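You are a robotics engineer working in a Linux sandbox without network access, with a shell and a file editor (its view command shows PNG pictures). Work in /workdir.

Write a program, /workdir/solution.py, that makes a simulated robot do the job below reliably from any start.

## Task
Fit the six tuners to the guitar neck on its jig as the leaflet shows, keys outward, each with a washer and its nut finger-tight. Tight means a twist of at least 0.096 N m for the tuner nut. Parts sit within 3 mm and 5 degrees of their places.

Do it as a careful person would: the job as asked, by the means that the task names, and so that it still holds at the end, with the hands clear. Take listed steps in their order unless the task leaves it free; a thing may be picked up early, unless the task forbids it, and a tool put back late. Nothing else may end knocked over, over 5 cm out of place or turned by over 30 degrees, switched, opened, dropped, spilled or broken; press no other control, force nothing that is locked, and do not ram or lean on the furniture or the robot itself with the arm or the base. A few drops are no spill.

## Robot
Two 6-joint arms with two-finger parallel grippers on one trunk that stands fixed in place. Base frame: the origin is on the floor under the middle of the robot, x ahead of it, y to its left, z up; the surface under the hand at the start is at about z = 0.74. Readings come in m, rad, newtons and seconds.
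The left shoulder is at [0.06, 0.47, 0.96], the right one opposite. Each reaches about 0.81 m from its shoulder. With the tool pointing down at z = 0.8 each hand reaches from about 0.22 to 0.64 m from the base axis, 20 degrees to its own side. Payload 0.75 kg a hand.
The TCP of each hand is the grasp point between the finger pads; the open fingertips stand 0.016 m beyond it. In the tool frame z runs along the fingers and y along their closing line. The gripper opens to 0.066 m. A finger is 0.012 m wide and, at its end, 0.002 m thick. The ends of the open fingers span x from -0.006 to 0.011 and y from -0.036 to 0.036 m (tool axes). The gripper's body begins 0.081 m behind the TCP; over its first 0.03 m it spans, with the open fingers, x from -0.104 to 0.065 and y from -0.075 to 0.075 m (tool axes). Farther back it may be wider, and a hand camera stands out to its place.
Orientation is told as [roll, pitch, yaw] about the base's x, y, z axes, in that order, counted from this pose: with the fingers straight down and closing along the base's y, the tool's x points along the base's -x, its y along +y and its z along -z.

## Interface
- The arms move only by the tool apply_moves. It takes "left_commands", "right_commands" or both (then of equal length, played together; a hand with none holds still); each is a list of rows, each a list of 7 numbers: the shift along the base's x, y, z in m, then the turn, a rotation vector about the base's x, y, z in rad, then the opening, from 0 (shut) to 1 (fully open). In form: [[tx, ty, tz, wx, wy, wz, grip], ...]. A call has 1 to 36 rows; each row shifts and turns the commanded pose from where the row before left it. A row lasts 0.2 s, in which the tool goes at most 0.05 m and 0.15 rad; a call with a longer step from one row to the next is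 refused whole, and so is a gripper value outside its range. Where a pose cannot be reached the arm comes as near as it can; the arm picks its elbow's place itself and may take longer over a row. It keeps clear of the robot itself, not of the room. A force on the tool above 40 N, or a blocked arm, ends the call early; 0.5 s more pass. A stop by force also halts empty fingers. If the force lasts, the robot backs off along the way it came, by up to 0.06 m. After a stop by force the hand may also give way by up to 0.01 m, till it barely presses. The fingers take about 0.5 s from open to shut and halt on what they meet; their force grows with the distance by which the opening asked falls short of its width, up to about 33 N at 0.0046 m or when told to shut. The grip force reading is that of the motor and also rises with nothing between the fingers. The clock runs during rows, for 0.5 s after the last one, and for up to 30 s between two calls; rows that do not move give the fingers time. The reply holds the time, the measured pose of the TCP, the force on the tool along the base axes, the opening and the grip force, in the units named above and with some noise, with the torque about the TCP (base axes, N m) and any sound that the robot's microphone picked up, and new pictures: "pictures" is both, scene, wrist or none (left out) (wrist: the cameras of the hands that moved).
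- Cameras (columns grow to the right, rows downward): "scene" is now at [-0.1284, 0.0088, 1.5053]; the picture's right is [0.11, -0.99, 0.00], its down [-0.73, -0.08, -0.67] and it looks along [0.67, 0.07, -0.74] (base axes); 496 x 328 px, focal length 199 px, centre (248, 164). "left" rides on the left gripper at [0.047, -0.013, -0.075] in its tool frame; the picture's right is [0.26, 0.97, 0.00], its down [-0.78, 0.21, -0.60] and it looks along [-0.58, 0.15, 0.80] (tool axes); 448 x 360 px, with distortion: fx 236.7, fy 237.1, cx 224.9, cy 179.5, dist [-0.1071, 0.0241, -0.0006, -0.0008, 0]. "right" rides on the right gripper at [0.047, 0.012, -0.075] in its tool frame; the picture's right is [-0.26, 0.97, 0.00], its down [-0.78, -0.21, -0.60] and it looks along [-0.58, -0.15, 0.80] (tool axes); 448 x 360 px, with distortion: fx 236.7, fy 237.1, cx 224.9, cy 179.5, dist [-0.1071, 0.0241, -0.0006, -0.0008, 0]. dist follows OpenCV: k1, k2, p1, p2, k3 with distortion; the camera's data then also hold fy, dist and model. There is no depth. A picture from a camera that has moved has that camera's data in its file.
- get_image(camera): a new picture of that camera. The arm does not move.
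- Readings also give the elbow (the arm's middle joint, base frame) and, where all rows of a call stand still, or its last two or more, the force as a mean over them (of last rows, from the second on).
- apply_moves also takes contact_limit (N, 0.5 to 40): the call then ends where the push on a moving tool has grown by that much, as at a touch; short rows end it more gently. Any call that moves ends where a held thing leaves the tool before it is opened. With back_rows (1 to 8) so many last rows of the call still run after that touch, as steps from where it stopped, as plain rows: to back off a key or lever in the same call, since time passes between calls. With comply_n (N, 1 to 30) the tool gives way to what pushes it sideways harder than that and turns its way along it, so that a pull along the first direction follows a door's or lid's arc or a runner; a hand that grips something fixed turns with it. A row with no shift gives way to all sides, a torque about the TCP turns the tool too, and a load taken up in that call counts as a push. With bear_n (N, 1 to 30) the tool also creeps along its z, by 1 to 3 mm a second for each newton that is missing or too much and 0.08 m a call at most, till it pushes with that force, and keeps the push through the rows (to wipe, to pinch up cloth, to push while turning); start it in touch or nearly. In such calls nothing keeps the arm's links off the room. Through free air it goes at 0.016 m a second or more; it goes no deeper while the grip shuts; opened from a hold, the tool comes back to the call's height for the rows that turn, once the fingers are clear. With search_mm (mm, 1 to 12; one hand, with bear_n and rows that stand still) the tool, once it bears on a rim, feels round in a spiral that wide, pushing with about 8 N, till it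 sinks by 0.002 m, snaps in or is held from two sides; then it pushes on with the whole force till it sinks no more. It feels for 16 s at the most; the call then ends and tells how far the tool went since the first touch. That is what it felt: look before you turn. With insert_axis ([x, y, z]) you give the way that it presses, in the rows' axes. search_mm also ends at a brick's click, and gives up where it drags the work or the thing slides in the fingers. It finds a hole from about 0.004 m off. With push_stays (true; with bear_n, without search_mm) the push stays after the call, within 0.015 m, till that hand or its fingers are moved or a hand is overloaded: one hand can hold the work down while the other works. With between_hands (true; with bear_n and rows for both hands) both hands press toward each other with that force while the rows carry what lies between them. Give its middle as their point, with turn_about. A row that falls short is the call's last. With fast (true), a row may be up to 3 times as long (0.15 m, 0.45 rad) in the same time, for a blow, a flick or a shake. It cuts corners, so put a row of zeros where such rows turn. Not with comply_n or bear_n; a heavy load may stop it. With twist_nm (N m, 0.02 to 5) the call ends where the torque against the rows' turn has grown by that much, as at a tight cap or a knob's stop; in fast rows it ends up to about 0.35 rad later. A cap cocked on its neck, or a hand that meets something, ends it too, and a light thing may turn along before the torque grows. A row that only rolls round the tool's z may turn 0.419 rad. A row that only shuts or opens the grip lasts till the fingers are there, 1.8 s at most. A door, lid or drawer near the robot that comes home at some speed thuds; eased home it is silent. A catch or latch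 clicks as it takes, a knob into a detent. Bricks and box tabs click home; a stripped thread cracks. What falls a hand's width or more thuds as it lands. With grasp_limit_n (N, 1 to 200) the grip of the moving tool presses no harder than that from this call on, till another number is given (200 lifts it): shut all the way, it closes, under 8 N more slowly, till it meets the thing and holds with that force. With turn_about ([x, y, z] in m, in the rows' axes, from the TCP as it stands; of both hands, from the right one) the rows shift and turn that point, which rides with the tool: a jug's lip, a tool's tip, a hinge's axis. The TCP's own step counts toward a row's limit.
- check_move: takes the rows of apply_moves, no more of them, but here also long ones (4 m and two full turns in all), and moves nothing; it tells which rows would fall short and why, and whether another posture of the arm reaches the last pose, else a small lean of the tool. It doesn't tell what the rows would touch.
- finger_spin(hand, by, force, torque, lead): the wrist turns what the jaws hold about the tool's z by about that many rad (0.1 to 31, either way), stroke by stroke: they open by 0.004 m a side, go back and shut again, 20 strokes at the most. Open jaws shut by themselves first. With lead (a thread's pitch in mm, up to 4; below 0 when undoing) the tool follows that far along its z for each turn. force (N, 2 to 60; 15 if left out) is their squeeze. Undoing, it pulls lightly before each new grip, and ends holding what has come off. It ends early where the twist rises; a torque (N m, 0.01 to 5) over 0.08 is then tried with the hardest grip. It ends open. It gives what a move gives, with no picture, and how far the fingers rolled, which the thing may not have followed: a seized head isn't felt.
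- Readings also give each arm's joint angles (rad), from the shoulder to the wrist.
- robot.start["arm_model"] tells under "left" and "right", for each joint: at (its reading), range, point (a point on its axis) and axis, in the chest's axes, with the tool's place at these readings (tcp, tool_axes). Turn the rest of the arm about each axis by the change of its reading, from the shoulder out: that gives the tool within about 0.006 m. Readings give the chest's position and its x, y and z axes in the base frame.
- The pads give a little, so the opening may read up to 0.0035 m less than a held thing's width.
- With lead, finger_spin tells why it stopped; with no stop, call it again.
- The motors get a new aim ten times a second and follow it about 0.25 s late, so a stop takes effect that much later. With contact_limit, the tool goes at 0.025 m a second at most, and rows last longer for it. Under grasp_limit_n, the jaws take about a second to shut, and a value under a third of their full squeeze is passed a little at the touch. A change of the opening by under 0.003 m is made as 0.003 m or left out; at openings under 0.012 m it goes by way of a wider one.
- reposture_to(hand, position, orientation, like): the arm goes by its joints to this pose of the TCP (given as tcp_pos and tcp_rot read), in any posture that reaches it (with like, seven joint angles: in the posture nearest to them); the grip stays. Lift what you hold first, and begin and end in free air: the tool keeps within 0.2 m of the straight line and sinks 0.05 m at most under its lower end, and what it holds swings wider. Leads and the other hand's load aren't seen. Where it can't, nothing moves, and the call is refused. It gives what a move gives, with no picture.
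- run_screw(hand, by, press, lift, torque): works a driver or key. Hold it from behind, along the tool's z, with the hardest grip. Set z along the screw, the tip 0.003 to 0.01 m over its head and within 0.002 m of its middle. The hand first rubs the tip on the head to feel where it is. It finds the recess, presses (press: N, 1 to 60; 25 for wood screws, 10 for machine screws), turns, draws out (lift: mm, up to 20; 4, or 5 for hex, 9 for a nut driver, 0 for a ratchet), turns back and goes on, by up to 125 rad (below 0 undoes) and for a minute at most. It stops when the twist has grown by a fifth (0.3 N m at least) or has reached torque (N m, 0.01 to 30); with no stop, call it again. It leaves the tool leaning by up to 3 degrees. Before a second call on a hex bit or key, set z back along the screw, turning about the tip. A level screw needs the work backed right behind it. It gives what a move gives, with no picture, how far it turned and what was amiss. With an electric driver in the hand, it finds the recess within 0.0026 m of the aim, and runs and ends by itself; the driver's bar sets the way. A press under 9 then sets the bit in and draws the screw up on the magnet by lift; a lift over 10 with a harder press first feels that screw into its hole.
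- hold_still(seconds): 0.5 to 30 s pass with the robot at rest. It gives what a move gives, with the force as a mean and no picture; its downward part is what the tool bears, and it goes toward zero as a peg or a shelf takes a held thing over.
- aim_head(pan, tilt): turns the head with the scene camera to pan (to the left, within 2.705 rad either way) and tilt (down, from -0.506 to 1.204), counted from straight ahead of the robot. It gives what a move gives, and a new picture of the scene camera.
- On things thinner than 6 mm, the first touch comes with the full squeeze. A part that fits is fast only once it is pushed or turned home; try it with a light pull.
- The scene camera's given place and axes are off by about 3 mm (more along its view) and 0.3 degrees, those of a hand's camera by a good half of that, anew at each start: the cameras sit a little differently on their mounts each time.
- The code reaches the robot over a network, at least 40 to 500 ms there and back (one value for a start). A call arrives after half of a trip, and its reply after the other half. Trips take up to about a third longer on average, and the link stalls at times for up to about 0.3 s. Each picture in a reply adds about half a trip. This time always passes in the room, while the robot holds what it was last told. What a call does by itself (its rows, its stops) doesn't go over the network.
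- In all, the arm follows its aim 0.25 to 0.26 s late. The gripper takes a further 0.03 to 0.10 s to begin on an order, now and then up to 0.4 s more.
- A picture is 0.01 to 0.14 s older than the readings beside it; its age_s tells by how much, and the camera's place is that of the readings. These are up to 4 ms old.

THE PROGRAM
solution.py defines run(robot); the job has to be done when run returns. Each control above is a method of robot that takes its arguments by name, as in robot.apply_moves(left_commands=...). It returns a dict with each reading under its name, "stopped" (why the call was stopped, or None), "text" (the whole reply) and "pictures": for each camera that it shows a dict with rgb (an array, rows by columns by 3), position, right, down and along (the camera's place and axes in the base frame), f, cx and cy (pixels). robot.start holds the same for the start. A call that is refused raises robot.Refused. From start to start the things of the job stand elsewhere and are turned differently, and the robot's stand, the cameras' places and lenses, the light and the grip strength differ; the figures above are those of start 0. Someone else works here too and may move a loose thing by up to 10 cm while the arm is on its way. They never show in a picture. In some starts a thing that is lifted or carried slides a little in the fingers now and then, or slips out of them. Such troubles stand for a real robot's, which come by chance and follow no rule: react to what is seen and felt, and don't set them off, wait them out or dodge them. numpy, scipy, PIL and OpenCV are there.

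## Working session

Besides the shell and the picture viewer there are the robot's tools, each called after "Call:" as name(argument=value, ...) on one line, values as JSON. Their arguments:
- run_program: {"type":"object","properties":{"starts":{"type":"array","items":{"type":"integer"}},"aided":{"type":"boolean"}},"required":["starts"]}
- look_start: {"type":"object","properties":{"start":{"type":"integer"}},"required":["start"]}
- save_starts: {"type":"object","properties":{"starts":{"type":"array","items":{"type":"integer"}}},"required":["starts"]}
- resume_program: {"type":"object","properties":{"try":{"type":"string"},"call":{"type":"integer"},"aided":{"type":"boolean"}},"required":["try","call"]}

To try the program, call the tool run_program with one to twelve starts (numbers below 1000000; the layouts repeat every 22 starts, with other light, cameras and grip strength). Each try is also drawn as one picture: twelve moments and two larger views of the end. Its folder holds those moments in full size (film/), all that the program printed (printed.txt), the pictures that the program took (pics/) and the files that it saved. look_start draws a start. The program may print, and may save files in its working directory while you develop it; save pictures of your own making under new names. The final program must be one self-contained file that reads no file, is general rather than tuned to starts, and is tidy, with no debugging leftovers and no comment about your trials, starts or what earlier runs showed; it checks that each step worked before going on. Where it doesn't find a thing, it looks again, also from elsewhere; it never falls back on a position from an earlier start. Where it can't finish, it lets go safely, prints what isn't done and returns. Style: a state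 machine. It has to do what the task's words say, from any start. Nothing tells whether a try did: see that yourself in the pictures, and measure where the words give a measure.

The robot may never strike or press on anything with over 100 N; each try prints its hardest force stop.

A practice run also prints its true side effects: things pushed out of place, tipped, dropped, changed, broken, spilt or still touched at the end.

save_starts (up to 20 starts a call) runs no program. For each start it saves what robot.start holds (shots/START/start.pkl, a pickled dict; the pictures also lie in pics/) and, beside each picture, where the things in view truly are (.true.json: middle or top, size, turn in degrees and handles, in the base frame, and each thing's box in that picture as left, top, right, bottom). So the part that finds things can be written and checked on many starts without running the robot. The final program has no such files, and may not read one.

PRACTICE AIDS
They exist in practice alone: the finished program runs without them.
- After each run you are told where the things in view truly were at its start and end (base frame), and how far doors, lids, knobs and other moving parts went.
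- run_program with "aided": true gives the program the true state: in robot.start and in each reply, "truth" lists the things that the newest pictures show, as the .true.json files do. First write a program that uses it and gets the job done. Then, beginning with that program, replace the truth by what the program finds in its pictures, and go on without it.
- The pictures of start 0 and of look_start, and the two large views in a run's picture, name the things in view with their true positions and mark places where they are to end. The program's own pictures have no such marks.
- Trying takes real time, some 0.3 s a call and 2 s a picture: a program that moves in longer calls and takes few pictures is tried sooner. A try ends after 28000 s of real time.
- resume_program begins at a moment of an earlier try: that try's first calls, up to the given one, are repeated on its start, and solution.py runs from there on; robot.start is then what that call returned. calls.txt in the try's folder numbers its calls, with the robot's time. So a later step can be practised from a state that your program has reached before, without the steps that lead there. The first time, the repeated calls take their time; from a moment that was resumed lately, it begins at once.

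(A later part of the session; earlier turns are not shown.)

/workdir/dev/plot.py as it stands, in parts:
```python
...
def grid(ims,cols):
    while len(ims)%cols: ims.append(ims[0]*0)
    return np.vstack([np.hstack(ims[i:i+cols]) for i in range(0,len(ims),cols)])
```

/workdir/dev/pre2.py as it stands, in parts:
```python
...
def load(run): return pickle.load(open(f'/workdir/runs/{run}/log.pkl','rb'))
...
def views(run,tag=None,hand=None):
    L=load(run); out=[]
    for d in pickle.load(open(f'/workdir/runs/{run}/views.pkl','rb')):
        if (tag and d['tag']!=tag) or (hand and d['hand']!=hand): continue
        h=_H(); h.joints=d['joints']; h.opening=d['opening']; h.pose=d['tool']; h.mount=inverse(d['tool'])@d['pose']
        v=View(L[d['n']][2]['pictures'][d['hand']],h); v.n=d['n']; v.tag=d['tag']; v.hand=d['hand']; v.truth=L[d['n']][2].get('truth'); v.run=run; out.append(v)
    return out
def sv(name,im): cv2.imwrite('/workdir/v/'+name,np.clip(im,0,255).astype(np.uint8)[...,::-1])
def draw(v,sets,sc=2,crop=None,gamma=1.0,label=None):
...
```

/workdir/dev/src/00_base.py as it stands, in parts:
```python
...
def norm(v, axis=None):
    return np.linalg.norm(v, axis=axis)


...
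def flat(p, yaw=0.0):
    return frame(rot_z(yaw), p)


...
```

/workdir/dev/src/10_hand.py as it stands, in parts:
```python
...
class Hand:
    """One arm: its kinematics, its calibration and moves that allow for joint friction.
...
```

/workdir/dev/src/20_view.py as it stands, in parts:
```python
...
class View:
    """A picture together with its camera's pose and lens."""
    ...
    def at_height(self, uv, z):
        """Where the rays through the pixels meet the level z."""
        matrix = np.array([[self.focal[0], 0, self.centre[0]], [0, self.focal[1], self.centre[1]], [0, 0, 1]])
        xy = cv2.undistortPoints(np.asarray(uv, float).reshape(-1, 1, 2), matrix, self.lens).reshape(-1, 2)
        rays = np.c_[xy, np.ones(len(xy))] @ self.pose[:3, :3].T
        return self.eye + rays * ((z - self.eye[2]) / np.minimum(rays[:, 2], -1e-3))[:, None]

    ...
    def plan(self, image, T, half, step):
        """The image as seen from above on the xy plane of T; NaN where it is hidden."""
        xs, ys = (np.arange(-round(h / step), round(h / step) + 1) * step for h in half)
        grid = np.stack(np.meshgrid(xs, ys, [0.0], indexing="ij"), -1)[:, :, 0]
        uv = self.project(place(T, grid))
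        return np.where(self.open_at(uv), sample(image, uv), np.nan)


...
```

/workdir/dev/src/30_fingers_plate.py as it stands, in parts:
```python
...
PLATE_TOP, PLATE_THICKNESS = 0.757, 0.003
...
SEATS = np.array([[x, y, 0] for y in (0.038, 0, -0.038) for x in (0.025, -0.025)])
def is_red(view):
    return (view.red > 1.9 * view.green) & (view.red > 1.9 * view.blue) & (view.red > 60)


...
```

```bash
cd /workdir/dev; cat devtail.py e8.py h1.py f5.py pre2.py geo.py
```

```text
# ---- development only
import pickle, time, sys
np.set_printoptions(suppress=True, linewidth=200, precision=2)
class Logged:
    def __init__(s, robot):
        s.r = robot; s.start = robot.start; s.Refused = robot.Refused; s.log = [('start', {}, robot.start)]; s.last=robot.start; s.notes=[]
    def __getattr__(s, n):
        def f(**k):
            o = getattr(s.r, n)(**k); s.log.append((n, k, o))
            if 'time' in o: s.last=o
            if o.get('stopped') and o['stopped'] is not None: print('   [%d] %s stopped: %s' % (len(s.log)-1, n, o['stopped']))
            extra=[l for l in o.get('text','').split('\n') if any(w in l for w in ('sound','heard','click','thud','crack','left the'))]
            if extra: print('   [%d]' % (len(s.log)-1), extra)
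            return o
        return f
    def save(s, n='log.pkl'): pickle.dump(s.log, open(n, 'wb'))
VIEWS=[]
_look=Hand.look
def look(self):
    v=_look(self); v.n=len(self.robot.log)-1
    VIEWS.append(dict(n=v.n,hand=self.name,pose=v.pose,tool=v.tool,joints=v.joints,opening=v.opening,tag=TAG[0])); return v
Hand.look=look
TAG=[None]
def find_plate(view):
    v,u=np.nonzero(is_red(view)); P=view.at_height(np.c_[u,v],PLATE_TOP); m=np.median(P,0); P=P[norm(P-m,1)<0.1]
    return flat(P.mean(0)+[0,0.002,0])
def viewpoints(hand,target,count,dist=0.085):
    c=[]
    for yaw in np.arange(0,360,15)*DEG:
        for lean in (0,15,30,42):
            R=attitude(yaw,lean*DEG); T=tool_at(target,R,[-0.05,0,0.085]); T=raised(T,max(0,0.835-T[2,3]))
            if hand.margin(T)>0.1: c.append(T)
    ch=[max(c,key=lambda T:hand.joints_for(T)[5])]
    while len(ch)<count: ch.append(max(c,key=lambda T:min(angle_between(T,S)+3*norm(T[:3,2]-S[:3,2]) for S in ch)))
    return sorted(ch,key=lambda T:hand.joints_for(T)[5])
def setup(robot):
    H={h:Hand(robot,h) for h in('left','right')}
    park={h:frame(attitude(0,0),H[h].shoulder+[0.24,0.05*np.sign(H[h].shoulder[1]),0]) for h in H}
    for h in H: H[h].travel(park[h],0.95)
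    plate=find_plate(View(robot.aim_head(pan=0.0,tilt=0.9)['pictures']['scene'])); S={}
    for h in('left','right'):
        hand=H[h]; V=[]; S[hand]=[]; TAG[0]='cal'
        for T in viewpoints(hand,plate[:3,3],6):
            hand.travel(T,0.84); v=hand.look(); f=locate_plate(v,plate); V.append(v)
            if f.share>0.5: S[hand].append((v.joints,inverse(v.pose)@f.pose))
        hand.mount,sh=fit_mount(hand,V); 
        if h=='left': hand.travel(park[h],0.9)
    plate,rms=calibrate(S,plate); print('plate',plate[:3,3]*1e3,yaw_of(plate)/DEG,rms)
    return H,park,plate
def dev(f):
    def run(robot):
        robot=Logged(robot)
        out=sys.stdout; sys.stdout=open('out.txt','w',buffering=1)
        try: f(robot)
        finally: robot.save(); pickle.dump(VIEWS,open('views.pkl','wb'))
    return run
def camera_at(hand,target,dist,near=None,tilt=0.0):
    c=[]
    for yaw in np.arange(0,360,10)*DEG:
        for lean in (37,25,12,0,-15):
            R=attitude(yaw,lean*DEG); T=tool_at(target,R,hand.mount[:3,3]+hand.mount[:3,2]*dist)
            if hand.margin(T)>0.1: c.append((abs(lean-37)/40+0.1*abs(hand.joints_for(T)[5]-hand.joints[5]),T))
    return min(c,key=lambda a:a[0])[1]
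def tru(hand,p,name='tuner'):
    t=min([t for t in hand.robot.log[-1][2]['truth'] if t['name']==name],key=lambda t:norm(np.array(t['centre'][:2])-p[:2])); return t['centre'],t['yaw'],t['tilt'],t['foot_top_z']
def st(hand,goal,held): r=hand.reply; return 'e',hand.error(goal,held)*1e3,'F',np.array(r[hand.name+'_ft_force']),'op %.1f'%(hand.opening*1e3),r[hand.name+'_grasp_force']
def near_truth(hand,p):
    return min([t for t in hand.robot.log[-1][2]['truth'] if t['name']=='tuner'],key=lambda t:norm(np.array(t['centre'][:2])-p[:2]))
@dev
def run(robot):
    H,park,plate=setup(robot); hand=H['right']; rng=np.random.default_rng(2); G=np.array([0.003,0,0.008]); c=np.array([0.3855,-0.389,0.755]); h=0.025
    for trial in range(24):
        TAG[0]='find'; hand.set_opening(0.066); hand.travel(camera_at(hand,c,0.17),0.83); v=hand.look(); T=min(find_tuners(v),key=lambda f:norm(f.pose[:2,3]-c[:2])).pose
        T=flat([*T[:2,3],TABLE],yaw_of(T)); lean=(0,20,-20)[trial%3]
        while True:
            s=rng.integers(6); S=plate@flat(SEATS[s],0 if SEATS[s][0]>0 else np.pi); az=rng.uniform(100,260)
            g=tool_at([0,0,h],attitude(az*DEG,lean*DEG),G)
            if min(hand.margin(T@g),hand.margin(S@g),hand.margin(raised(S@g,0.05)),hand.margin(raised(T@g,0.05)))>0.08: break
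        TAG[0]='pick'; hand.set_opening(0.03); hand.travel(raised(T@g,0.025),0.83); v=hand.look(); f=Fit(v,tuner_outline,T,spread(3,0.3,0.1,5)); T=flat([*f.pose[:2,3],TABLE],yaw_of(f.pose))
        hand.follow(hand.line(T@g,0.008)); hand.settle(T@g,G); hand.set_opening(0)
        TAG[0]='held0'; v=hand.look(); f=Fit(v,tuner_outline,T,spread(2,0.1,0.5,2),(4,2.5,1.5,1.5)); held=inverse(hand.pose)@f.pose; n0=len(robot.log)
        hand.travel(raised(S@inverse(held),0.005),0.83); foot=held[:3,3]
        for k in range(6):
            TAG[0]='held'; v=hand.look(); f=Fit(v,tuner_outline,hand.pose@held,spread(1,0.2,1,2),(4,2.5,1.5,1.5)); d=inverse(hand.pose@held)@f.pose
            if k==0: held0=held; held=held@d; dd=d
            pf=Fit(v,plate_outline,plate,spread(1,1,0.1,0.1),(3,2,1.5)); S2=pf.pose@inverse(plate)@S; goal=S2@inverse(held); foot=held[:3,3]
            w=rotvec(goal[:3,:3]@hand.pose[:3,:3].T)
            if abs(w[2])<0.5*DEG and norm(w[:2])<2*DEG: break
            hand.follow(hand.line(raised(goal,0.004)))
        ok=hand.settle(raised(goal,0.0015),foot,across=0.2*MM,height=0.9*MM,angle=9,tries=40); e=-S[:3,:3].T@hand.error(goal,foot); w=rotvec(goal[:3,:3]@hand.pose[:3,:3].T)
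        mode='drop' if trial%2 else 'step'; TAG[0]='hover'; hand.look(); e2=[]
        if mode=='step':
            for k in range(3):
                er=hand.error(goal,foot); hand.nudge(np.r_[er[:2]*0.7,-0.0015]); e2.append((-S[:3,:3].T@hand.error(goal,foot)*1e3).round(1))
        hand.set_opening(0.022); TAG[0]='let'; hand.look(); t=near_truth(hand,S[:3,3]); good=t['tilt']<=2 and t['foot_top_z'][0]<0.753
        print(trial,mode,lean,round(az),'n',len(robot.log)-n0,f.count,'d',dd[:3,3]*1e3,'e',e*1e3,'w',w/DEG,*e2,t['tilt'],t['foot_top_z'],'OK' if good else 'BAD')
        hand.follow(hand.line(raised(goal,-0.003))); hand.set_opening(0); T=flat([*c[:2],TABLE],yaw_of(T)); hand.travel(raised(T@g,0.004),0.83); hand.set_opening(0.03)
import glob,pickle,sys
for _f in sorted(glob.glob('/workdir/dev/src/*.py')): exec(open(_f).read())
from plot import plot,grid
np.set_printoptions(suppress=True,linewidth=200,precision=2)
def load(run): return pickle.load(open(f'/workdir/runs/{run}/log.pkl','rb'))
class _H: pass
def views(run,tag=None,hand=None):
    L=load(run); out=[]
    for d in pickle.load(open(f'/workdir/runs/{run}/views.pkl','rb')):
        if (tag and d['tag']!=tag) or (hand and d['hand']!=hand): continue
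        h=_H(); h.joints=d['joints']; h.opening=d['opening']; h.pose=d['tool']; h.mount=inverse(d['tool'])@d['pose']
        v=View(L[d['n']][2]['pictures'][d['hand']],h); v.n=d['n']; v.tag=d['tag']; v.hand=d['hand']; v.truth=L[d['n']][2].get('truth'); v.run=run; out.append(v)
    return out
def sv(name,im): cv2.imwrite('/workdir/v/'+name,np.clip(im,0,255).astype(np.uint8)[...,::-1])
def draw(v,sets,sc=2,crop=None,gamma=1.0,label=None):
    im=cv2.resize((255*(v.rgb/255)**gamma).astype(np.uint8),None,fx=sc,fy=sc,interpolation=cv2.INTER_CUBIC)
    for P,c in zip(sets,[(0,255,0),(0,255,255),(255,0,255),(255,255,0),(60,120,255)]*9):
        if len(P):
            for q in v.project(P): cv2.circle(im,tuple(np.clip(np.round((q+.5)*sc-.5),-9999,9999).astype(int)),1,c,-1)
    if crop is not None:
        c,r=crop; u=np.round((v.project(np.array(c))+.5)*sc).astype(int); r=int(r*sc); im=cv2.copyMakeBorder(im,2*r,2*r,2*r,2*r,0); u=np.clip(u,-r,[448*sc+r,360*sc+r]); im=im[u[1]+r:u[1]+3*r,u[0]+r:u[0]+3*r]
    im=np.ascontiguousarray(im[::-1,::-1]); cv2.putText(im,str(label if label is not None else getattr(v,'n','')),(3,14),0,0.5,(255,255,0)); return im
from pre2 import *
def ring(r,z,n=24,c=(0,0)):
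    a=np.arange(n)*2*np.pi/n; return np.c_[c[0]+r*np.cos(a),c[1]+r*np.sin(a),np.full(n,z)]
def cyl(r,z0,z1,c=(0,0)): return np.vstack([ring(r,z0,c=c),ring(r,z1,c=c)])
def contour(view,T,solids,spacing=2.0):
    """(solid idx,i,j,k) for the outer silhouette"""
    uvs=[view.project(place(T,s)).astype(np.float32) for s in solids]
    hulls=[cv2.convexHull(u,returnPoints=False)[:,0] for u in uvs]; out=[]
    for n,(u,h) in enumerate(zip(uvs,hulls)):
        c=u[h].mean(0); acc=0
        for i,j in zip(h,np.roll(h,-1)):
            L=norm(u[j]-u[i]); m=int((acc+L)/spacing); acc=acc+L-m*spacing
            for k in (np.arange(m)+.5)/max(m,1):
                p=u[i]+(u[j]-u[i])*k
                if any(o!=n and cv2.pointPolygonTest(uvs[o][hulls[o]],(float(p[0]),float(p[1])),True)>-2 for o in range(len(solids))): continue
                t=unit(u[j]-u[i]); a=np.array([t[1],-t[0]]); a*=np.sign(a@(c-p))
                out.append((n,i,j,k,*p,*a))
    return np.array(out)
def search(img,uv,across,radius,step):
    offsets=np.arange(-radius-1.5,radius+1.51,0.5)
    profile=sample(img,uv[:,None]+across[:,None]*offsets[:,None])
    rise=np.nan_to_num(profile[:,4:]-profile[:,:-4],nan=-999)
    best=np.clip(rise.argmax(1),1,rise.shape[1]-2)
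    b,p,a=(rise[np.arange(len(rise)),best+k] for k in(-1,0,1))
    off=offsets[best+2]+0.25*(b-a)/np.minimum(b-2*p+a,-1e-6)
    good=(p>step)&(p>=np.maximum(a,b))&(np.minimum(a,b)>-900)
    return good,uv+across*np.where(good,off,0)[:,None]
def fitdims(V,model,P0,sig,T0,img=lambda v:v.grey,step=12,radii=(6,4,3,2,1.5,1.5),pv=(0.4*MM,0.15*DEG),Ts=None):
    names=list(P0); x0=np.array([P0[k] for k in names],float); s=np.array([sig.get(k,3) for k in names],float); n=len(names)
    x=np.zeros(n+3+6*len(V)); pr=np.r_[s,10*MM,10*MM,0.2,np.tile([pv[0]]*3+[pv[1]]*3,len(V))]
    def T(x,i):
        A=moved(T0,[x[n],x[n+1],0])@flat((0,0,0),x[n+2]); d=x[n+3+6*i:n+9+6*i]; return frame(rot(d[3:])@A[:3,:3],A[:3,3]+d[:3])
    for r in radii:
        M=model(dict(zip(names,x0+x[:n]))); D=[]
        for i,v in enumerate(V):
            C=contour(v,T(x,i),M); g,h=search(img(v),C[:,4:6],C[:,6:8],r,step); g&=v.open_at(h); D.append((C[g],h[g]))
        def f(x):
            M=model(dict(zip(names,x0+x[:n]))); st=np.cumsum([0]+[len(m) for m in M]); A=np.vstack(M); o=[]
            for i,(v,(C,h)) in enumerate(zip(V,D)):
                b=st[C[:,0].astype(int)]; p=A[b+C[:,1].astype(int)]*(1-C[:,3:4])+A[b+C[:,2].astype(int)]*C[:,3:4]
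                o.append(((v.project(place(T(x,i),p))-h)*C[:,6:8]).sum(1)/max(0.4,r/4))
            return np.concatenate(o+[x/pr])
        sol=least_squares(f,x,x_scale=pr,loss='cauchy',max_nfev=15); x=sol.x
    sd=np.sqrt(np.diag(np.linalg.inv(sol.jac.T@sol.jac)))
    print(', '.join('%s %.2f(%.2f)'%(k,a,b) for k,a,b in zip(names,x0+x[:n],sd))); print('rms px',np.median(abs(sol.fun))*0.4,'pose',T(x,0)[:3,3]*1e3,yaw_of(T(x,0))/DEG)
    print('view shifts',(x[n+3:].reshape(-1,6)[:,:3]*1e3).std(0),(x[n+3:].reshape(-1,6)[:,:3]*1e3).mean(0))
    return dict(zip(names,x0+x[:n])),[T(x,i) for i in range(len(V))]
def cpts(v,T,M):
    C=contour(v,T,M); return place(T,np.array([M[int(c[0])][int(c[1])]*(1-c[3])+M[int(c[0])][int(c[2])]*c[3] for c in C]))
def polyn(c,z,n,trim=0.1):
    c=np.c_[np.asarray(c,float),np.full(len(c),z)]; P=[];Tn=[]
    for a,b in zip(c,np.roll(c,-1,0)):
        P.append(a+(b-a)*np.linspace(trim,1-trim,n)[:,None]); Tn.append(np.tile(unit(b-a),(n,1)))
    Tn=np.vstack(Tn); return np.vstack(P),Tn,np.cross(Tn,UP)
def fitedges(V,model,P0,sig,Ts,radii=(5,3,2,1.5),pv=(20*MM,5*DEG)):
    """model(p)->list of (imgfn,step,(points,tangents,normals towards bright),selector(view,T,points,normals))"""
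    names=list(P0); x0=np.array([P0[k] for k in names],float); s=np.array([sig.get(k,3) for k in names],float); n=len(names)
    x=np.zeros(n+6*len(V)); pr=np.r_[s,np.tile([pv[0]]*3+[pv[1]]*3,len(V))]
    def T(x,i):
        A=Ts[i]; d=x[n+6*i:n+6+6*i]; return frame(rot(d[3:])@A[:3,:3],A[:3,3]+d[:3])
    for r in radii:
        M=model(dict(zip(names,x0+x[:n]))); D=[]
        for i,v in enumerate(V):
            A=T(x,i); G=[];H=[];AC=[]
            for img,step,(p,t,nn),sel in M:
                uv=v.project(place(A,p)); al=unit(v.project(place(A,p+t*1e-4))-uv); ac=al[:,::-1]*[1,-1]; ac*=np.sign(((v.project(place(A,p+nn*1e-4))-uv)*ac).sum(1))[:,None]
                g,h=search(img(v),uv,ac,r,step); g&=v.open_at(h)
                if sel: g&=sel(v,A,p,nn)
                G.append(g);H.append(h);AC.append(ac)
            G=np.concatenate(G); D.append((G,np.vstack(H)[G],np.vstack(AC)[G]))
        def f(x):
            A=np.vstack([m[2][0] for m in model(dict(zip(names,x0+x[:n])))])
            return np.concatenate([((v.project(place(T(x,i),A[g]))-h)*ac).sum(1)/max(0.4,r/4) for i,(v,(g,h,ac)) in enumerate(zip(V,D))]+[x/pr])
        sol=least_squares(f,x,x_scale=pr,loss='cauchy',max_nfev=15); x=sol.x
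    sd=np.sqrt(np.diag(np.linalg.inv(sol.jac.T@sol.jac)))
    print(', '.join('%s %.2f(%.2f)'%(k,a,b) for k,a,b in zip(names,x0+x[:n],sd))); print('med px',np.median(abs(sol.fun))*0.4,[int(d[0].sum()) for d in D])
    P=dict(zip(names,x0+x[:n])); A=np.vstack([m[2][0] for m in model(P)])
    out=[T(x,i) for i in range(len(V))]
    for t in out: print('  ',t[:3,3]*1e3,rotvec(rot_z(-yaw_of(t))@t[:3,:3])/DEG,round(yaw_of(t)/DEG,2))
    return P,out,[place(t,A[d[0]]) for t,d in zip(out,D)]
def neg(e): return e[0],e[1],-e[2]
def away(v,T,p,n): return ~facing(v,T,p,n)
def toward(v,T,p,n): return facing(v,T,p,n)
```

```bash
cd /workdir/dev; cat c4.py; echo ------; cat c7.py; echo -----; cat f4.py; echo ----; cat plot.py; ls /workdir /workdir/v /workdir/runs /workdir/runs/020_start7 | head -150
```

```text
from geo import *
V=views('011_start7','tray')
PEG=np.array([[x,y] for x in(-51,-17,17,51) for y in(-34,0,34)])*MM
hexa=lambda af: np.array([[np.sin(a),-np.cos(a)] for a in np.arange(6)*np.pi/3])*af/np.sqrt(3)
def model(p):
    p={k:v*MM for k,v in p.items()}
    return [(lambda v:v.grey,25,neg(polyn(rectangle(-p['bx'],p['bx2'],-p['by'],p['by']),p['bz'],14)),toward),
      (lambda v:v.grey,25,joined([circle([*c,0.0216],p['wr'],24) for c in PEG[:6]]),away),
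      (lambda v:v.blue,25,joined([polyn(hexa(p['af'])+c,p['nz'],3,0.25) for c in PEG[6:]]),away),
      (lambda v:v.red,15,joined([circle([*c,p['nz']],p['nr'],12) for c in PEG[6:]]),toward),
      (lambda v:v.red,25,neg(joined([circle([*c,p['pz']],p['pr'],12) for c in PEG[:6]])),toward)]
P0=dict(bx=68,bx2=68,by=51,bz=12,wr=9,af=14,nz=26,nr=5,pz=23,pr=4.5)
Ts=[]
for v in V:
    best=None
    for dz in(-8,-4,0):
        T=flat([0.445,-0.258,0.74+dz*MM],-97*DEG)
        g=np.stack(np.meshgrid(np.arange(-64,65),np.arange(-47,48),indexing='ij'),-1)*MM; tp=np.zeros(g.shape[:2])
        for c in PEG[:6]: tp[norm(g-c,2)<0.009]=-1
        for c in PEG[6:]: tp[norm(g-c,2)<0.008]=-1
        tp-=tp.mean(); pl=v.plan(v.blue,raised(T,0.022),(0.085,0.068),MM); s,sc=best_match(pl-np.nanmean(pl),tp)
        if best is None or sc>best[0]: best=(sc,T@flat([*s*MM,0]))
    Ts.append(best[1])
P,Ts,pts=fitedges(V,model,P0,{},Ts,radii=(8,6,4,3,2,1.5))
pickle.dump(Ts,open('/tmp/tray.pkl','wb'))
sv('t.png',grid([draw(v,[q],2,(T[:3,3]+UP*0.015,110)) for v,T,q in list(zip(V,Ts,pts))[0:6:2]],3))
------
from geo import *
V=views('011_start7','head')
def model(p):
    p={k:v*MM for k,v in p.items()}
    H=np.array([[x,y] for y in(p['hy'],0,-0.038) for x in(p['hx'],-p['hx'])])
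    out=np.array([[0,-p['tip']],[p['w0'],-p['y0']],[p['w1'],p['y1']],[p['w2'],p['y2']],[-p['w2'],p['y2']],[-p['w1'],p['y1']],[-p['w0'],-p['y0']]])
    e=polyn(out,0,10); k=np.r_[0:30,40:70]
    return [(lambda v:v.red,25,neg([a[k] for a in e]),away),(lambda v:v.red,25,joined([circle([*c,0],p['hr'],20) for c in H]),None)]
P0=dict(hx=25,hy=38,hr=5.3,tip=85,w0=41,y0=70,w1=38,y1=58,w2=24,y2=78)
Ts=[]
for v in V:
    best=None
    for dz in(-3,0,3):
        T=flat([0.26,0.09,0.754+dz*MM],3*DEG)
        g=np.stack(np.meshgrid(np.arange(-34,35),np.arange(-50,51),indexing='ij'),-1)*MM; tp=np.zeros(g.shape[:2])
        for c in SEATS: r=norm(g-c[:2],2); tp[r<0.008]=1; tp[r<0.0053]=-1.2
        pl=v.plan(v.red,T,(0.06,0.076),MM); s,sc=best_match(np.nan_to_num(pl,nan=150),tp)
        if best is None or sc>best[0]: best=(sc,T@flat([*s*MM,0]))
    Ts.append(best[1])
P,Ts,pts=fitedges(V,model,P0,dict(tip=10,y0=10,y1=10,y2=10),Ts,radii=(10,8,6,4,3,2,1.5))
pickle.dump(Ts,open('/tmp/head.pkl','wb'))
N=flat(np.median([T[:3,3] for T in Ts],0),np.median([yaw_of(T) for T in Ts]))
def mosaic(V,T,half,step):
    return np.nan_to_num(np.stack([np.nanmedian([v.plan(c,T,half,step) for v in V for c in [v.rgb[...,k]]],0) for k in range(3)],-1))
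import warnings; warnings.simplefilter('ignore')
def ticks(im,half,step,c):
    im=np.ascontiguousarray(im.astype(np.uint8))
    for y in range(-200,700,10):
        u=int(round((y*MM-c+half[1])/step)); cv2.line(im,(u,0),(u,12 if y%50==0 else 5),(0,255,255))
        if y%50==0: cv2.putText(im,str(y),(u+2,22),0,0.4,(0,255,255))
    for x in range(-50,51,10):
        u=int(round((x*MM+half[0])/step)); cv2.line(im,(0,u),(12 if x==0 else 5,u),(0,255,255))
    return im
half=(0.055,0.325); st=0.4*MM
pl=pickle.load(open('/workdir/runs/011_start7/plate.pkl','rb'))
A=ticks(mosaic(V,N@flat([0,0.225,0]),half,st),half,st,0.225)
B=ticks(mosaic(views('011_start7','mid')[:1]+views('011_start7','heel')[:2],N@flat([0,0.225,0.767-N[2,3]]),half,st),half,st,0.225)
C=ticks(mosaic(views('011_start7','rest')[:1],pl@flat([0,0.225,0.01]),half,st),half,st,0.225)
sv('t.png',np.vstack([A,B,C])); pickle.dump(N,open('/tmp/neck.pkl','wb'))
-----
@dev
def run(robot):
    H,park,plate=setup(robot); hand=H['right']; rng=np.random.default_rng(1)
    c=np.array([0.3855,-0.389,0.755])
    def orbit(hand,tag,c,n,zmin,off,leans):
        TAG[0]=tag; P=[]
        for _ in range(5000):
            R=attitude(rng.uniform(-np.pi,np.pi),rng.uniform(*leans)); T=tool_at(c,R,np.array([-0.55,0,0.83])*rng.uniform(*off))
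            if T[2,3]>zmin and hand.margin(T)>0.05 and len(P)<n: P.append(T)
        for T in sorted(P,key=lambda T:hand.joints_for(T)[5]): hand.travel(T,0.83); hand.hold=robot.hold_still(seconds=0.5); hand.look()
    orbit(hand,'tuner',c,16,0.80,(0.04,0.1),(-0.5,0.3)); orbit(hand,'tuner',c,4,0.80,(0.04,0.07),(0.4,0.7))
    v=hand.look(); T=min(find_tuners(v),key=lambda f:norm(f.pose[:2,3]-c[:2])).pose; T=flat([*T[:2,3],TABLE],yaw_of(T)); G=np.array([0.003,0,0.013])
    def pinch(name,T,p,az,op):
        g=T@tool_at(p,attitude(az*DEG,0),G)
        if hand.margin(g)<0.05: g=T@tool_at(p,attitude(az*DEG+np.pi,0),G)
        hand.set_opening(op); hand.travel(raised(g,0.02),0.82); hand.follow(hand.line(g,0.005)); hand.settle(g,G); TAG[0]=name
        for lim in (4,200):
            hand.set_opening(0,grasp_limit_n=lim); hand.send([[0]*6+[0]]*3); print(name,lim,*st(hand,g,G))
        hand.look(); hand.set_opening(op); hand.follow(hand.line(raised(g,0.045)))
    pinch('body y',T,[0,0,0.006],0,0.034); pinch('key y',T,[0.031,0,0.007],0,0.034); pinch('body x',T,[0,0.0085,0.006],90,0.034); pinch('bush',T,[0,0,0.02],0,0.03); pinch('thread',T,[0,0,0.030],0,0.03); pinch('post',T,[0,0,0.039],0,0.03)
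    B=flat([0.4555,-0.2641,0.74],-97*DEG)
    pinch('washer',B,[-0.051,0,0.0205],0,0.027); pinch('nut',B,[0.051,0,0.0235],90,0.025)
----
import numpy as np,cv2
def plot(series,W=420,H=260,title='',dots=True):
    im=np.full((H,W,3),255,np.uint8)
    xs=np.concatenate([s[0] for s in series]); ys=np.concatenate([s[1] for s in series])
    x0,x1,y0,y1=xs.min(),xs.max()+1e-9,ys.min(),ys.max()+1e-9
    f=lambda x,y:(int(10+(x-x0)/(x1-x0)*(W-20)),int(H-18-(y-y0)/(y1-y0)*(H-38)))
    cv2.line(im,f(x0,0),f(x1,0),(200,200,200)); cv2.line(im,f(0,y0),f(0,y1),(200,200,200))
    for s,c in zip(series,[(200,0,0),(0,0,220),(0,140,0),(0,0,0),(200,0,200),(0,160,200)]*3):
        P=[f(a,b) for a,b in zip(s[0],s[1])]
        if len(s)<3:
            for a,b in zip(P,P[1:]): cv2.line(im,a,b,c,1,cv2.LINE_AA)
        if dots:
            for a in P: cv2.circle(im,a,2,c,-1)
    cv2.putText(im,f'{title} x[{x0:.1f},{x1:.1f}] y[{y0:.1f},{y1:.1f}]',(4,13),0,0.42,(0,0,0))
    return im
def grid(ims,cols):
    while len(ims)%cols: ims.append(ims[0]*0)
    return np.vstack([np.hstack(ims[i:i+cols]) for i in range(0,len(ims),cols)])
/workdir:
__pycache__
dev
pics
runs
shots
solution.py
start0
v

/workdir/runs:
002_start1
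003_start0
004_start0
004_start1
005_start11
005_start7
006_start12
007_start12
008_start12
009_start12
010_start12
010_start2
011_start7
012_start7
013_start7
014_start7
015_start7
016_start7
017_start7
018_start7
019_start7
020_start7

/workdir/runs/020_start7:
calls.txt
film
film.png
log.pkl
out.txt
pics
printed.txt
solution.py
views.pkl

/workdir/v:
a.png
all.png
b.png
l0.png
r0.png
t.png
```

View /workdir/start0/pics/000_scene.png

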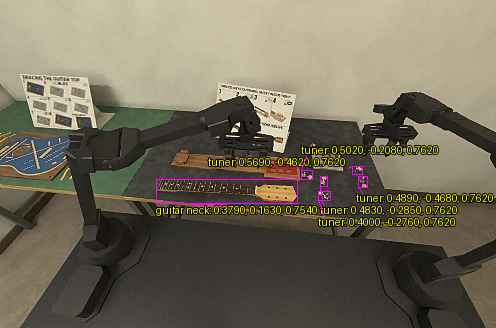

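```bash
cd /workdir; ls shots/7 shots/7/pics; cat shots/7/pics/*scene.true.json | head -c 2500; echo; cat runs/020_start7/printed.txt | tail -30; ls runs/020_start7/film
```

```text
shots/7:
pics
start.pkl

shots/7/pics:
000_left.json
000_left.png
000_left.true.json
000_right.json
000_right.png
000_right.true.json
000_scene.json
000_scene.png
000_scene.true.json
{"time_s": 0.0, "things": [{"name": "guitar neck", "centre": [0.248, 0.327, 0.754], "size": [0.633, 0.082, 0.028], "yaw": -87.0, "tilt": 0, "foot_top_z": [0.74, 0.767], "box": [108, 179, 266, 214]}, {"name": "tuner", "centre": [0.549, -0.098, 0.762], "size": [0.022, 0.049, 0.043], "yaw": -51.0, "tilt": 0, "foot_top_z": [0.74, 0.783], "box": [292, 145, 302, 157]}, {"name": "fibre washer", "centre": [0.427, -0.203, 0.761], "size": [0.018, 0.018, 0.002], "yaw": -97.0, "tilt": 0, "foot_top_z": [0.76, 0.762]}, {"name": "tuner", "centre": [0.401, -0.385, 0.762], "size": [0.022, 0.049, 0.043], "yaw": 83.0, "tilt": 0, "foot_top_z": [0.74, 0.783], "box": [364, 183, 372, 195]}, {"name": "fibre washer", "centre": [0.461, -0.207, 0.761], "size": [0.018, 0.018, 0.002], "yaw": -97.0, "tilt": 0, "foot_top_z": [0.76, 0.762]}, {"name": "tuner", "centre": [0.337, -0.317, 0.762], "size": [0.022, 0.049, 0.043], "yaw": -59.0, "tilt": 0, "foot_top_z": [0.74, 0.783], "box": [345, 192, 357, 206]}, {"name": "fibre washer", "centre": [0.495, -0.211, 0.761], "size": [0.018, 0.018, 0.002], "yaw": -97.0, "tilt": 0, "foot_top_z": [0.76, 0.762]}, {"name": "tuner", "centre": [0.335, -0.176, 0.762], "size": [0.022, 0.049, 0.043], "yaw": 41.0, "tilt": 0, "foot_top_z": [0.74, 0.783], "box": [308, 191, 321, 200]}, {"name": "fibre washer", "centre": [0.423, -0.237, 0.761], "size": [0.018, 0.018, 0.002], "yaw": -97.0, "tilt": 0, "foot_top_z": [0.76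, 0.762]}, {"name": "tuner", "centre": [0.64, -0.169, 0.762], "size": [0.022, 0.049, 0.043], "yaw": 9.0, "tilt": 0, "foot_top_z": [0.74, 0.783], "box": [307, 135, 318, 143]}, {"name": "fibre washer", "centre": [0.457, -0.241, 0.761], "size": [0.018, 0.018, 0.002], "yaw": -97.0, "tilt": 0, "foot_top_z": [0.76, 0.762]}, {"name": "tuner", "centre": [0.282, -0.406, 0.762], "size": [0.022, 0.049, 0.043], "yaw": -30.0, "tilt": 0, "foot_top_z": [0.74, 0.783], "box": [370, 210, 385, 222]}, {"name": "tuner nut", "centre": [0.419, -0.271, 0.763], "size": [0.014, 0.016, 0.006], "yaw": -97.0, "tilt": 0, "foot_top_z": [0.76, 0.766]}, {"name": "tuner nut", "centre": [0.453, -0.275, 0.763], "size": [0.014, 0.016, 0.006], "yaw": -97.0, "tilt": 0, "foot_top_z": [0.76, 0.766]}, {"name": "tuner nut", "centre": [0.487, -0.278, 0.763], "size": [0.014, 0.016, 0.006], "yaw": -97.0, "tilt": 0, "foot_top_z": [0.76, 0.766]}, {"name": "tuner nut", "centre": [0.415, -0.304, 0.763], "size": [0.014, 0.016, 0.006], "yaw": -97.0, "tilt": 0, "foot_top_z": [0.76, 0.766]}]}
00_0s.png
01_43s.png
02_85s.png
03_145s.png
04_224s.png
05_323s.png
06_454s.png
07_635s.png
08_832s.png
09_1029s.png
10_1202s.png
11_1401s.png
```

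```bash
cd /workdir/dev; cat > d1.py <<'EOF'
from pre2 import *
ims=[]
for tag in ('tray','head','mid','heel','rest'):
    V=views('011_start7',tag); print(tag,len(V))
    ims+= [draw(V[0],[],1,label=tag), draw(V[-1],[],1,label=tag)]
sv('t.png',grid(ims,4))
EOF
python3 d1.py
```

```text
tray 8
head 8
mid 4
heel 5
rest 5
```

View /workdir/v/t.png

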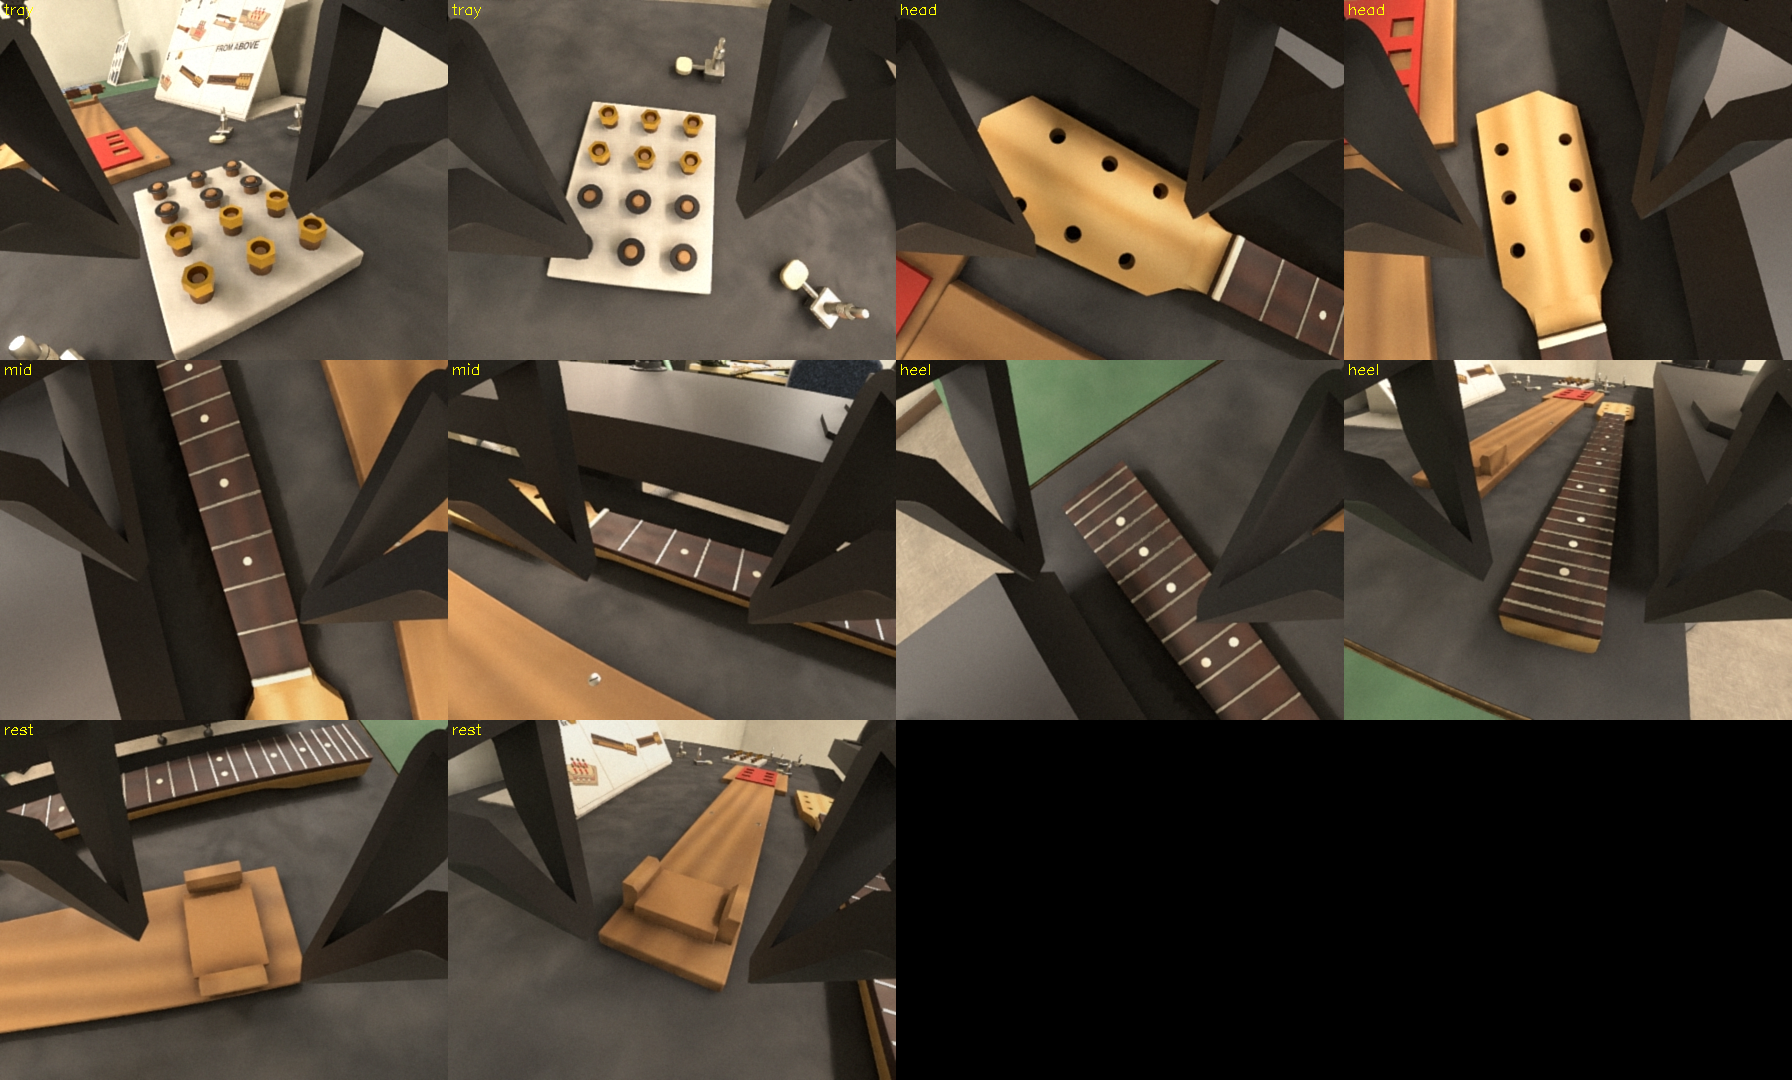

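```bash
cd /workdir/dev; cat > d2.py <<'EOF'
from pre2 import *
import json
ims=[]
for s in range(20):
    st=pickle.load(open(f'/workdir/shots/{s}/start.pkl','rb'))
    th=[]
    for c in ('scene','left','right'):
        for t in json.load(open(f'/workdir/shots/{s}/pics/000_{c}.true.json'))['things']:
            if not any(u['name']==t['name'] and u['centre']==t['centre'] for u in th): th.append(t)
    sh={h:np.add(st['arm_model'][h]['point'][1],st['chest position']) for h in('left','right')}
    print(s,'shR',sh['right'],'names',sorted(set(t['name'] for t in th)-{'tuner','guitar neck','fibre washer','tuner nut'}),'L',np.array(st['left_tcp_pos']),'R',np.array(st['right_tcp_pos']))
    for n in ('tuner','guitar neck'):
        print('   ',n,[(int(t['centre'][0]*1e3),int(t['centre'][1]*1e3),int(t['yaw']), int(1e3*norm(t['centre'][:2]-sh['right'][:2]))) for t in th if t['name']==n])
    w=[t for t in th if t['name'] in('fibre washer','tuner nut')]
    if w: print('    board',len(w),np.mean([t['centre'] for t in w],0)*1e3,w[0]['yaw'],'far',max(int(1e3*norm(t['centre'][:2]-sh['right'][:2])) for t in w))
EOF
python3 d2.py
```

```text
0 shR [ 0.06 -0.47  0.96] names [] L [0.28 0.06 1.05] R [ 0.41 -0.39  1.02]
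    tuner [(489, -468, -85, 429), (569, -462, 33, 509), (502, -208, -17, 513), (483, -285, 69, 461), (400, -276, 143, 391), (720, -256, 58, 693)]
    guitar neck [(379, 163, -88, 708)]
    board 9 [ 614.67 -315.33  761.89] -91.0 far 622
1 shR [ 0.06 -0.47  0.96] names [] L [0.34 0.09 0.99] R [ 0.37 -0.2   1.01]
    tuner [(695, -251, 125, 671), (307, -289, 9, 306), (409, -438, 70, 350), (365, -317, 168, 341), (434, -366, -119, 388), (588, -389, 11, 534)]
    guitar neck [(348, 151, -93, 684)]
    board 9 [ 566.   -217.    761.67] -91.0 far 612
2 shR [ 0.06 -0.47  0.96] names ['tuner leaflet'] L [0.35 0.23 1.06] R [ 0.36 -0.68  1.06]
    tuner [(403, -177, 25, 450), (564, -240, -36, 553), (282, -197, -92, 351), (386, -44, -172, 536), (301, -72, -109, 465), (681, -141, 30, 702)]
    guitar neck [(283, 322, -92, 822)]
    board 4 [493.75 -84.   762.  ] -91.0 far 610
3 shR [ 0.06 -0.47  0.96] names [] L [0.35 0.05 0.96] R [ 0.31 -0.16  1.09]
    tuner [(500, -215, -131, 508), (370, -218, -21, 399), (341, -141, 159, 432), (393, -290, -32, 378), (483, -365, -168, 435), (422, -395, -156, 369)]
    guitar neck [(329, 247, -87, 765)]
    board 9 [ 626.56 -262.    761.89] -119.0 far 661
4 shR [ 0.06 -0.47  0.96] names [] L [0.35 0.06 0.96] R [ 0.43 -0.32  1.05]
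    tuner [(455, -382, 163, 404), (300, -424, -160, 244), (401, -322, -20, 371), (587, -394, 135, 532), (431, -228, -70, 442), (263, -235, 71, 310)]
    guitar neck [(251, 173, -85, 670)]
    board 9 [ 583.78 -257.33  761.89] -88.0 far 614
5 shR [ 0.06 -0.47  0.96] names [] L [0.35 0.07 0.96] R [ 0.36 -0.27  1.01]
    tuner [(687, -204, 50, 680), (566, -26, 162, 673), (478, -448, -65, 418), (416, -462, 158, 355), (266, -191, -96, 346), (266, -324, 155, 252)]
    guitar neck [(292, 199, -93, 708)]
    board 9 [ 511.89 -262.78  761.67] -98.0 far 543
6 shR [ 0.06 -0.47  0.96] names [] L [0.31 0.18 1.08] R [ 0.34 -0.08  0.99]
    tuner [(277, 6, -173, 523), (230, -174, -79, 341), (216, -278, -74, 247), (227, -95, -86, 410), (603, -84, -3, 666)]
    guitar neck [(235, 383, -90, 870)]
    board 10 [ 486.9 -119.8  761.8] -88.0 far 606
7 shR [ 0.06 -0.47  0.96] names [] L [0.28 0.07 1.07] R [ 0.41 -0.33  0.99]
    tuner [(549, -98, -51, 614), (401, -385, 83, 351), (337, -317, -59, 316), (335, -176, 41, 402), (640, -169, 9, 653), (282, -406, -30, 231)]
    guitar neck [(248, 327, -87, 818)]
    board 9 [ 448.56 -247.44  761.89] -97.0 far 506
8 shR [ 0.06 -0.47  0.96] names [] L [0.37 0.19 1.01] R [ 0.32 -0.14  1.  ]
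    tuner [(348, -123, 106, 450), (584, -285, 88, 555), (695, -68, 129, 751), (695, -192, -46, 693), (498, -271, 42, 480), (572, -9, 30, 688)]
    guitar neck [(299, 324, -96, 829)]
    board 9 [ 490.   -118.89  761.67] -103.0 far 603
9 shR [ 0.06 -0.47  0.96] names [] L [0.35 0.05 0.96] R [ 0.36 -0.35  1.  ]
    tuner [(328, -352, -112, 292), (604, -479, -106, 544), (293, -224, -79, 338), (564, 29, 19, 709), (587, -88, 60, 651), (395, -410, -143, 340)]
    guitar neck [(304, 206, -92, 718)]
    board 9 [ 570.22 -321.44  761.67] -101.0 far 577
10 shR [ 0.06 -0.47  0.96] names [] L [0.35 0.23 1.09] R [ 0.34 -0.1   1.01]
    tuner [(496, 77, -12, 699), (246, -141, 138, 377), (354, -146, -164, 437), (354, -214, 136, 389), (242, -216, -148, 312), (390, -52, -136, 532)]
    guitar neck [(227, 400, -87, 885)]
    board 9 [ 546.44 -101.56  761.67] -63.0 far 650
11 shR [ 0.06 -0.47  0.96] names [] L [0.35 0.06 0.96] R [ 0.39 -0.27  1.05]
    tuner [(335, -425, 178, 278), (551, -128, -134, 598), (363, -215, 15, 396), (673, -192, -118, 673), (565, -288, 39, 536), (322, -356, -79, 285)]
    guitar neck [(245, 94, -98, 593)]
    board 9 [ 463.   -235.    761.67] -90.0 far 513
12 shR [ 0.06 -0.47  0.96] names [] L [0.33 0.14 1.01] R [ 0.31 -0.74  1.07]
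    tuner [(288, -153, 168, 390), (348, -222, -84, 379), (350, -304, 136, 334), (265, -282, 62, 278), (581, -7, 139, 696), (594, -370, -144, 543)]
    guitar neck [(264, 281, -90, 778)]
13 shR [ 0.06 -0.47  0.96] names [] L [0.38 0.17 0.98] R [ 0.36 -0.21  1.  ]
    tuner [(448, -324, 145, 414), (356, -85, 128, 485), (381, -150, 68, 453), (450, 142, 178, 725), (627, 165, -152, 851), (653, -324, -23, 610)]
    guitar neck [(374, 273, -89, 806)]
    board 9 [ 566.44 -174.11  761.67] -106.0 far 634
14 shR [ 0.06 -0.47  0.96] names [] L [0.37 0.19 0.99] R [ 0.34 -0.1   1.  ]
    tuner [(618, -116, 76, 660), (610, -273, 65, 584), (506, -303, 26, 476), (285, -91, -30, 440), (266, -170, -45, 363), (298, 40, 128, 562)]
    guitar neck [(283, 403, -94, 900)]
    board 9 [ 482.44 -132.    761.67] -93.0 far 588
15 shR [ 0.06 -0.47  0.96] names [] L [0.27 0.1  1.08] R [ 0.33 -0.13  1.04]
    tuner [(425, -136, -111, 494), (427, -206, -158, 452), (279, -49, 142, 474), (574, -27, -25, 678), (347, -166, 58, 418), (682, -239, 74, 663)]
    guitar neck [(360, 385, -99, 906)]
    board 9 [ 563.   -135.    761.67] -90.0 far 651
16 shR [ 0.06 -0.47  0.96] names [] L [0.4  0.11 0.96] R [ 0.33 -0.26  1.08]
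    tuner [(617, 16, 4, 739), (443, -303, -16, 417), (392, -331, 8, 359), (364, -169, -151, 427), (424, -244, -73, 428), (609, -101, -40, 661)]
    guitar neck [(346, 233, -94, 758)]
    board 9 [ 613.11 -269.    761.67] -102.0 far 634
17 shR [ 0.06 -0.47  0.96] names [] L [0.28 0.08 1.06] R [ 0.32 -0.14  1.01]
    tuner [(229, -91, -24, 414), (319, -246, -74, 342), (282, -391, -139, 235), (325, -310, 79, 309), (550, -17, -45, 667), (311, -136, 121, 417)]
    guitar neck [(255, 304, -92, 798)]
    board 9 [ 514.33 -175.33  761.67] -107.0 far 589
18 shR [ 0.06 -0.47  0.96] names [] L [0.35 0.06 1.  ] R [ 0.36 -0.22  1.07]
    tuner [(667, -165, -77, 679), (212, -300, -76, 228), (277, -389, -75, 231), (292, -321, -63, 275), (320, -245, -123, 343)]
    guitar neck [(266, 121, -93, 626)]
    board 10 [ 460.5 -229.1  761.8] -90.0 far 520
19 shR [ 0.06 -0.47  0.96] names [] L [0.27 0.11 1.06] R [ 0.32 -0.14  1.06]
    tuner [(331, -305, -91, 317), (340, -99, -164, 464), (248, -61, -32, 450), (403, -162, -178, 461), (676, -74, -87, 732), (300, -214, -119, 350)]
    guitar neck [(294, 297, -89, 801)]
    board 9 [ 505.67 -182.33  761.67] -98.0 far 578
```

```bash
cd /workdir/dev; cat > d3.py <<'EOF'
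from pre2 import *
st=pickle.load(open('/workdir/shots/7/start.pkl','rb'))
print(st['arm_model']['right']['range'], st['arm_model']['right']['at'])
class R: pass
r=R(); r.start=st; h=Hand(r,'right'); print(h.joints)
ims=[]
for s in range(20):
    st=pickle.load(open(f'/workdir/shots/{s}/start.pkl','rb')); view=View(st['pictures']['scene'])
    v,u=np.nonzero(is_red(view)); P=view.at_height(np.c_[u,v],PLATE_TOP); P=P[(abs(P[:,0]-0.47)<0.15)&(abs(P[:,1])<0.22)]
    m=np.median(P,0); P=P[norm(P-m,1)<0.1]; c=P.mean(0)
    S=SEATS+c
    dr=norm(S[:,:2]-[0.06,-0.47],1); dl=norm(S[:,:2]-[0.06,0.47],1)
    print(s,len(P),(c[:2]*1e3).round(),'R',(dr*1e3).round(),'L',(dl*1e3).round(),'best',(np.minimum(dr,dl)*1e3).round())
    T=flat([0.5,0.05,0.745])
    im=np.nan_to_num(np.stack([view.plan(c,T,(0.42,0.66),0.003) for c in (view.red,view.green,view.blue)],-1))[::-1,::-1].astype(np.uint8).copy()
    cv2.putText(im,str(s),(3,14),0,0.5,(255,255,0)); ims.append(im)
sv('t.png',grid(ims,4))
EOF
python3 d3.py
```

```text
[[-3.05433, 3.05433], [-1.81514, 1.22173], [0.0, 0.0], [0.03491, 3.10669], [-3.05433, 3.05433], [-1.8326, 2.19911], [-3.05433, 3.05433]] [0.39113, 0.0843, 0.0, 1.69262, 0.00227, 1.38579, 0.38781]
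[0.39 0.28 1.5  0.   1.38 0.39]
0 343 [549. -84.] R [667. 629. 643. 604. 621. 580.] L [728. 694. 756. 723. 784. 752.] best [667. 629. 643. 604. 621. 580.]
1 463 [493. -32.] R [661. 627. 634. 599. 608. 571.] L [652. 618. 680. 647. 708. 677.] best [652. 618. 634. 599. 608. 571.]
2 420 [450. 114.] R [748. 722. 717. 689. 686. 657.] L [523. 484. 547. 510. 572. 537.] best [523. 484. 547. 510. 572. 537.]
3 599 [500. -38.] R [662. 627. 635. 599. 610. 573.] L [661. 627. 688. 656. 717. 685.] best [661. 627. 635. 599. 610. 573.]
4 642 [440. -82.] R [588. 554. 561. 526. 535. 498.] L [654. 624. 684. 656. 715. 688.] best [588. 554. 561. 526. 535. 498.]
5 449 [447. -88.] R [588. 554. 562. 526. 537. 499.] L [663. 633. 693. 665. 724. 697.] best [588. 554. 562. 526. 537. 499.]
6 455 [393. 119.] R [722. 698. 689. 664. 657. 631.] L [475. 439. 501. 467. 528. 496.] best [475. 439. 501. 467. 528. 496.]
7 541 [389. -35.] R [591. 562. 561. 531. 532. 500.] L [585. 557. 616. 589. 648. 622.] best [585. 557. 561. 531. 532. 500.]
8 471 [435.  69.] R [702. 675. 671. 643. 641. 611.] L [541. 505. 567. 533. 594. 562.] best [541. 505. 567. 533. 594. 562.]
9 468 [441. -86.] R [586. 552. 559. 524. 534. 497.] L [658. 629. 689. 661. 720. 693.] best [586. 552. 559. 524. 534. 497.]
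10 594 [390. 115.] R [717. 693. 684. 660. 652. 626.] L [476. 440. 503. 469. 530. 498.] best [476. 440. 503. 469. 530. 498.]
11 665 [393. -35.] R [593. 564. 563. 533. 534. 502.] L [589. 560. 619. 592. 651. 625.] best [589. 560. 563. 533. 534. 502.]
12 411 [436.  19.] R [662. 633. 632. 602. 603. 571.] L [576. 542. 604. 572. 633. 602.] best [576. 542. 604. 572. 603. 571.]
13 448 [546.  16.] R [732. 698. 705. 670. 679. 643.] L [659. 621. 683. 647. 709. 674.] best [659. 621. 683. 647. 679. 643.]
14 408 [442.  68.] R [705. 677. 674. 645. 644. 614.] L [546. 510. 572. 537. 599. 566.] best [546. 510. 572. 537. 599. 566.]
15 562 [487.  63.] R [728. 698. 699. 667. 670. 637.] L [584. 546. 609. 572. 635. 600.] best [584. 546. 609. 572. 635. 600.]
16 505 [491. -38.] R [655. 621. 628. 593. 603. 566.] L [655. 621. 683. 650. 711. 680.] best [655. 621. 628. 593. 603. 566.]
17 437 [391.  23.] R [639. 613. 608. 580. 578. 548.] L [542. 510. 571. 541. 601. 573.] best [542. 510. 571. 541. 578. 548.]
18 627 [394. -36.] R [593. 564. 563. 533. 535. 502.] L [590. 561. 621. 593. 652. 626.] best [590. 561. 563. 533. 535. 502.]
19 405 [445.  16.] R [665. 636. 636. 605. 607. 575.] L [584. 550. 612. 579. 640. 609.] best [584. 550. 612. 579. 607. 575.]
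```

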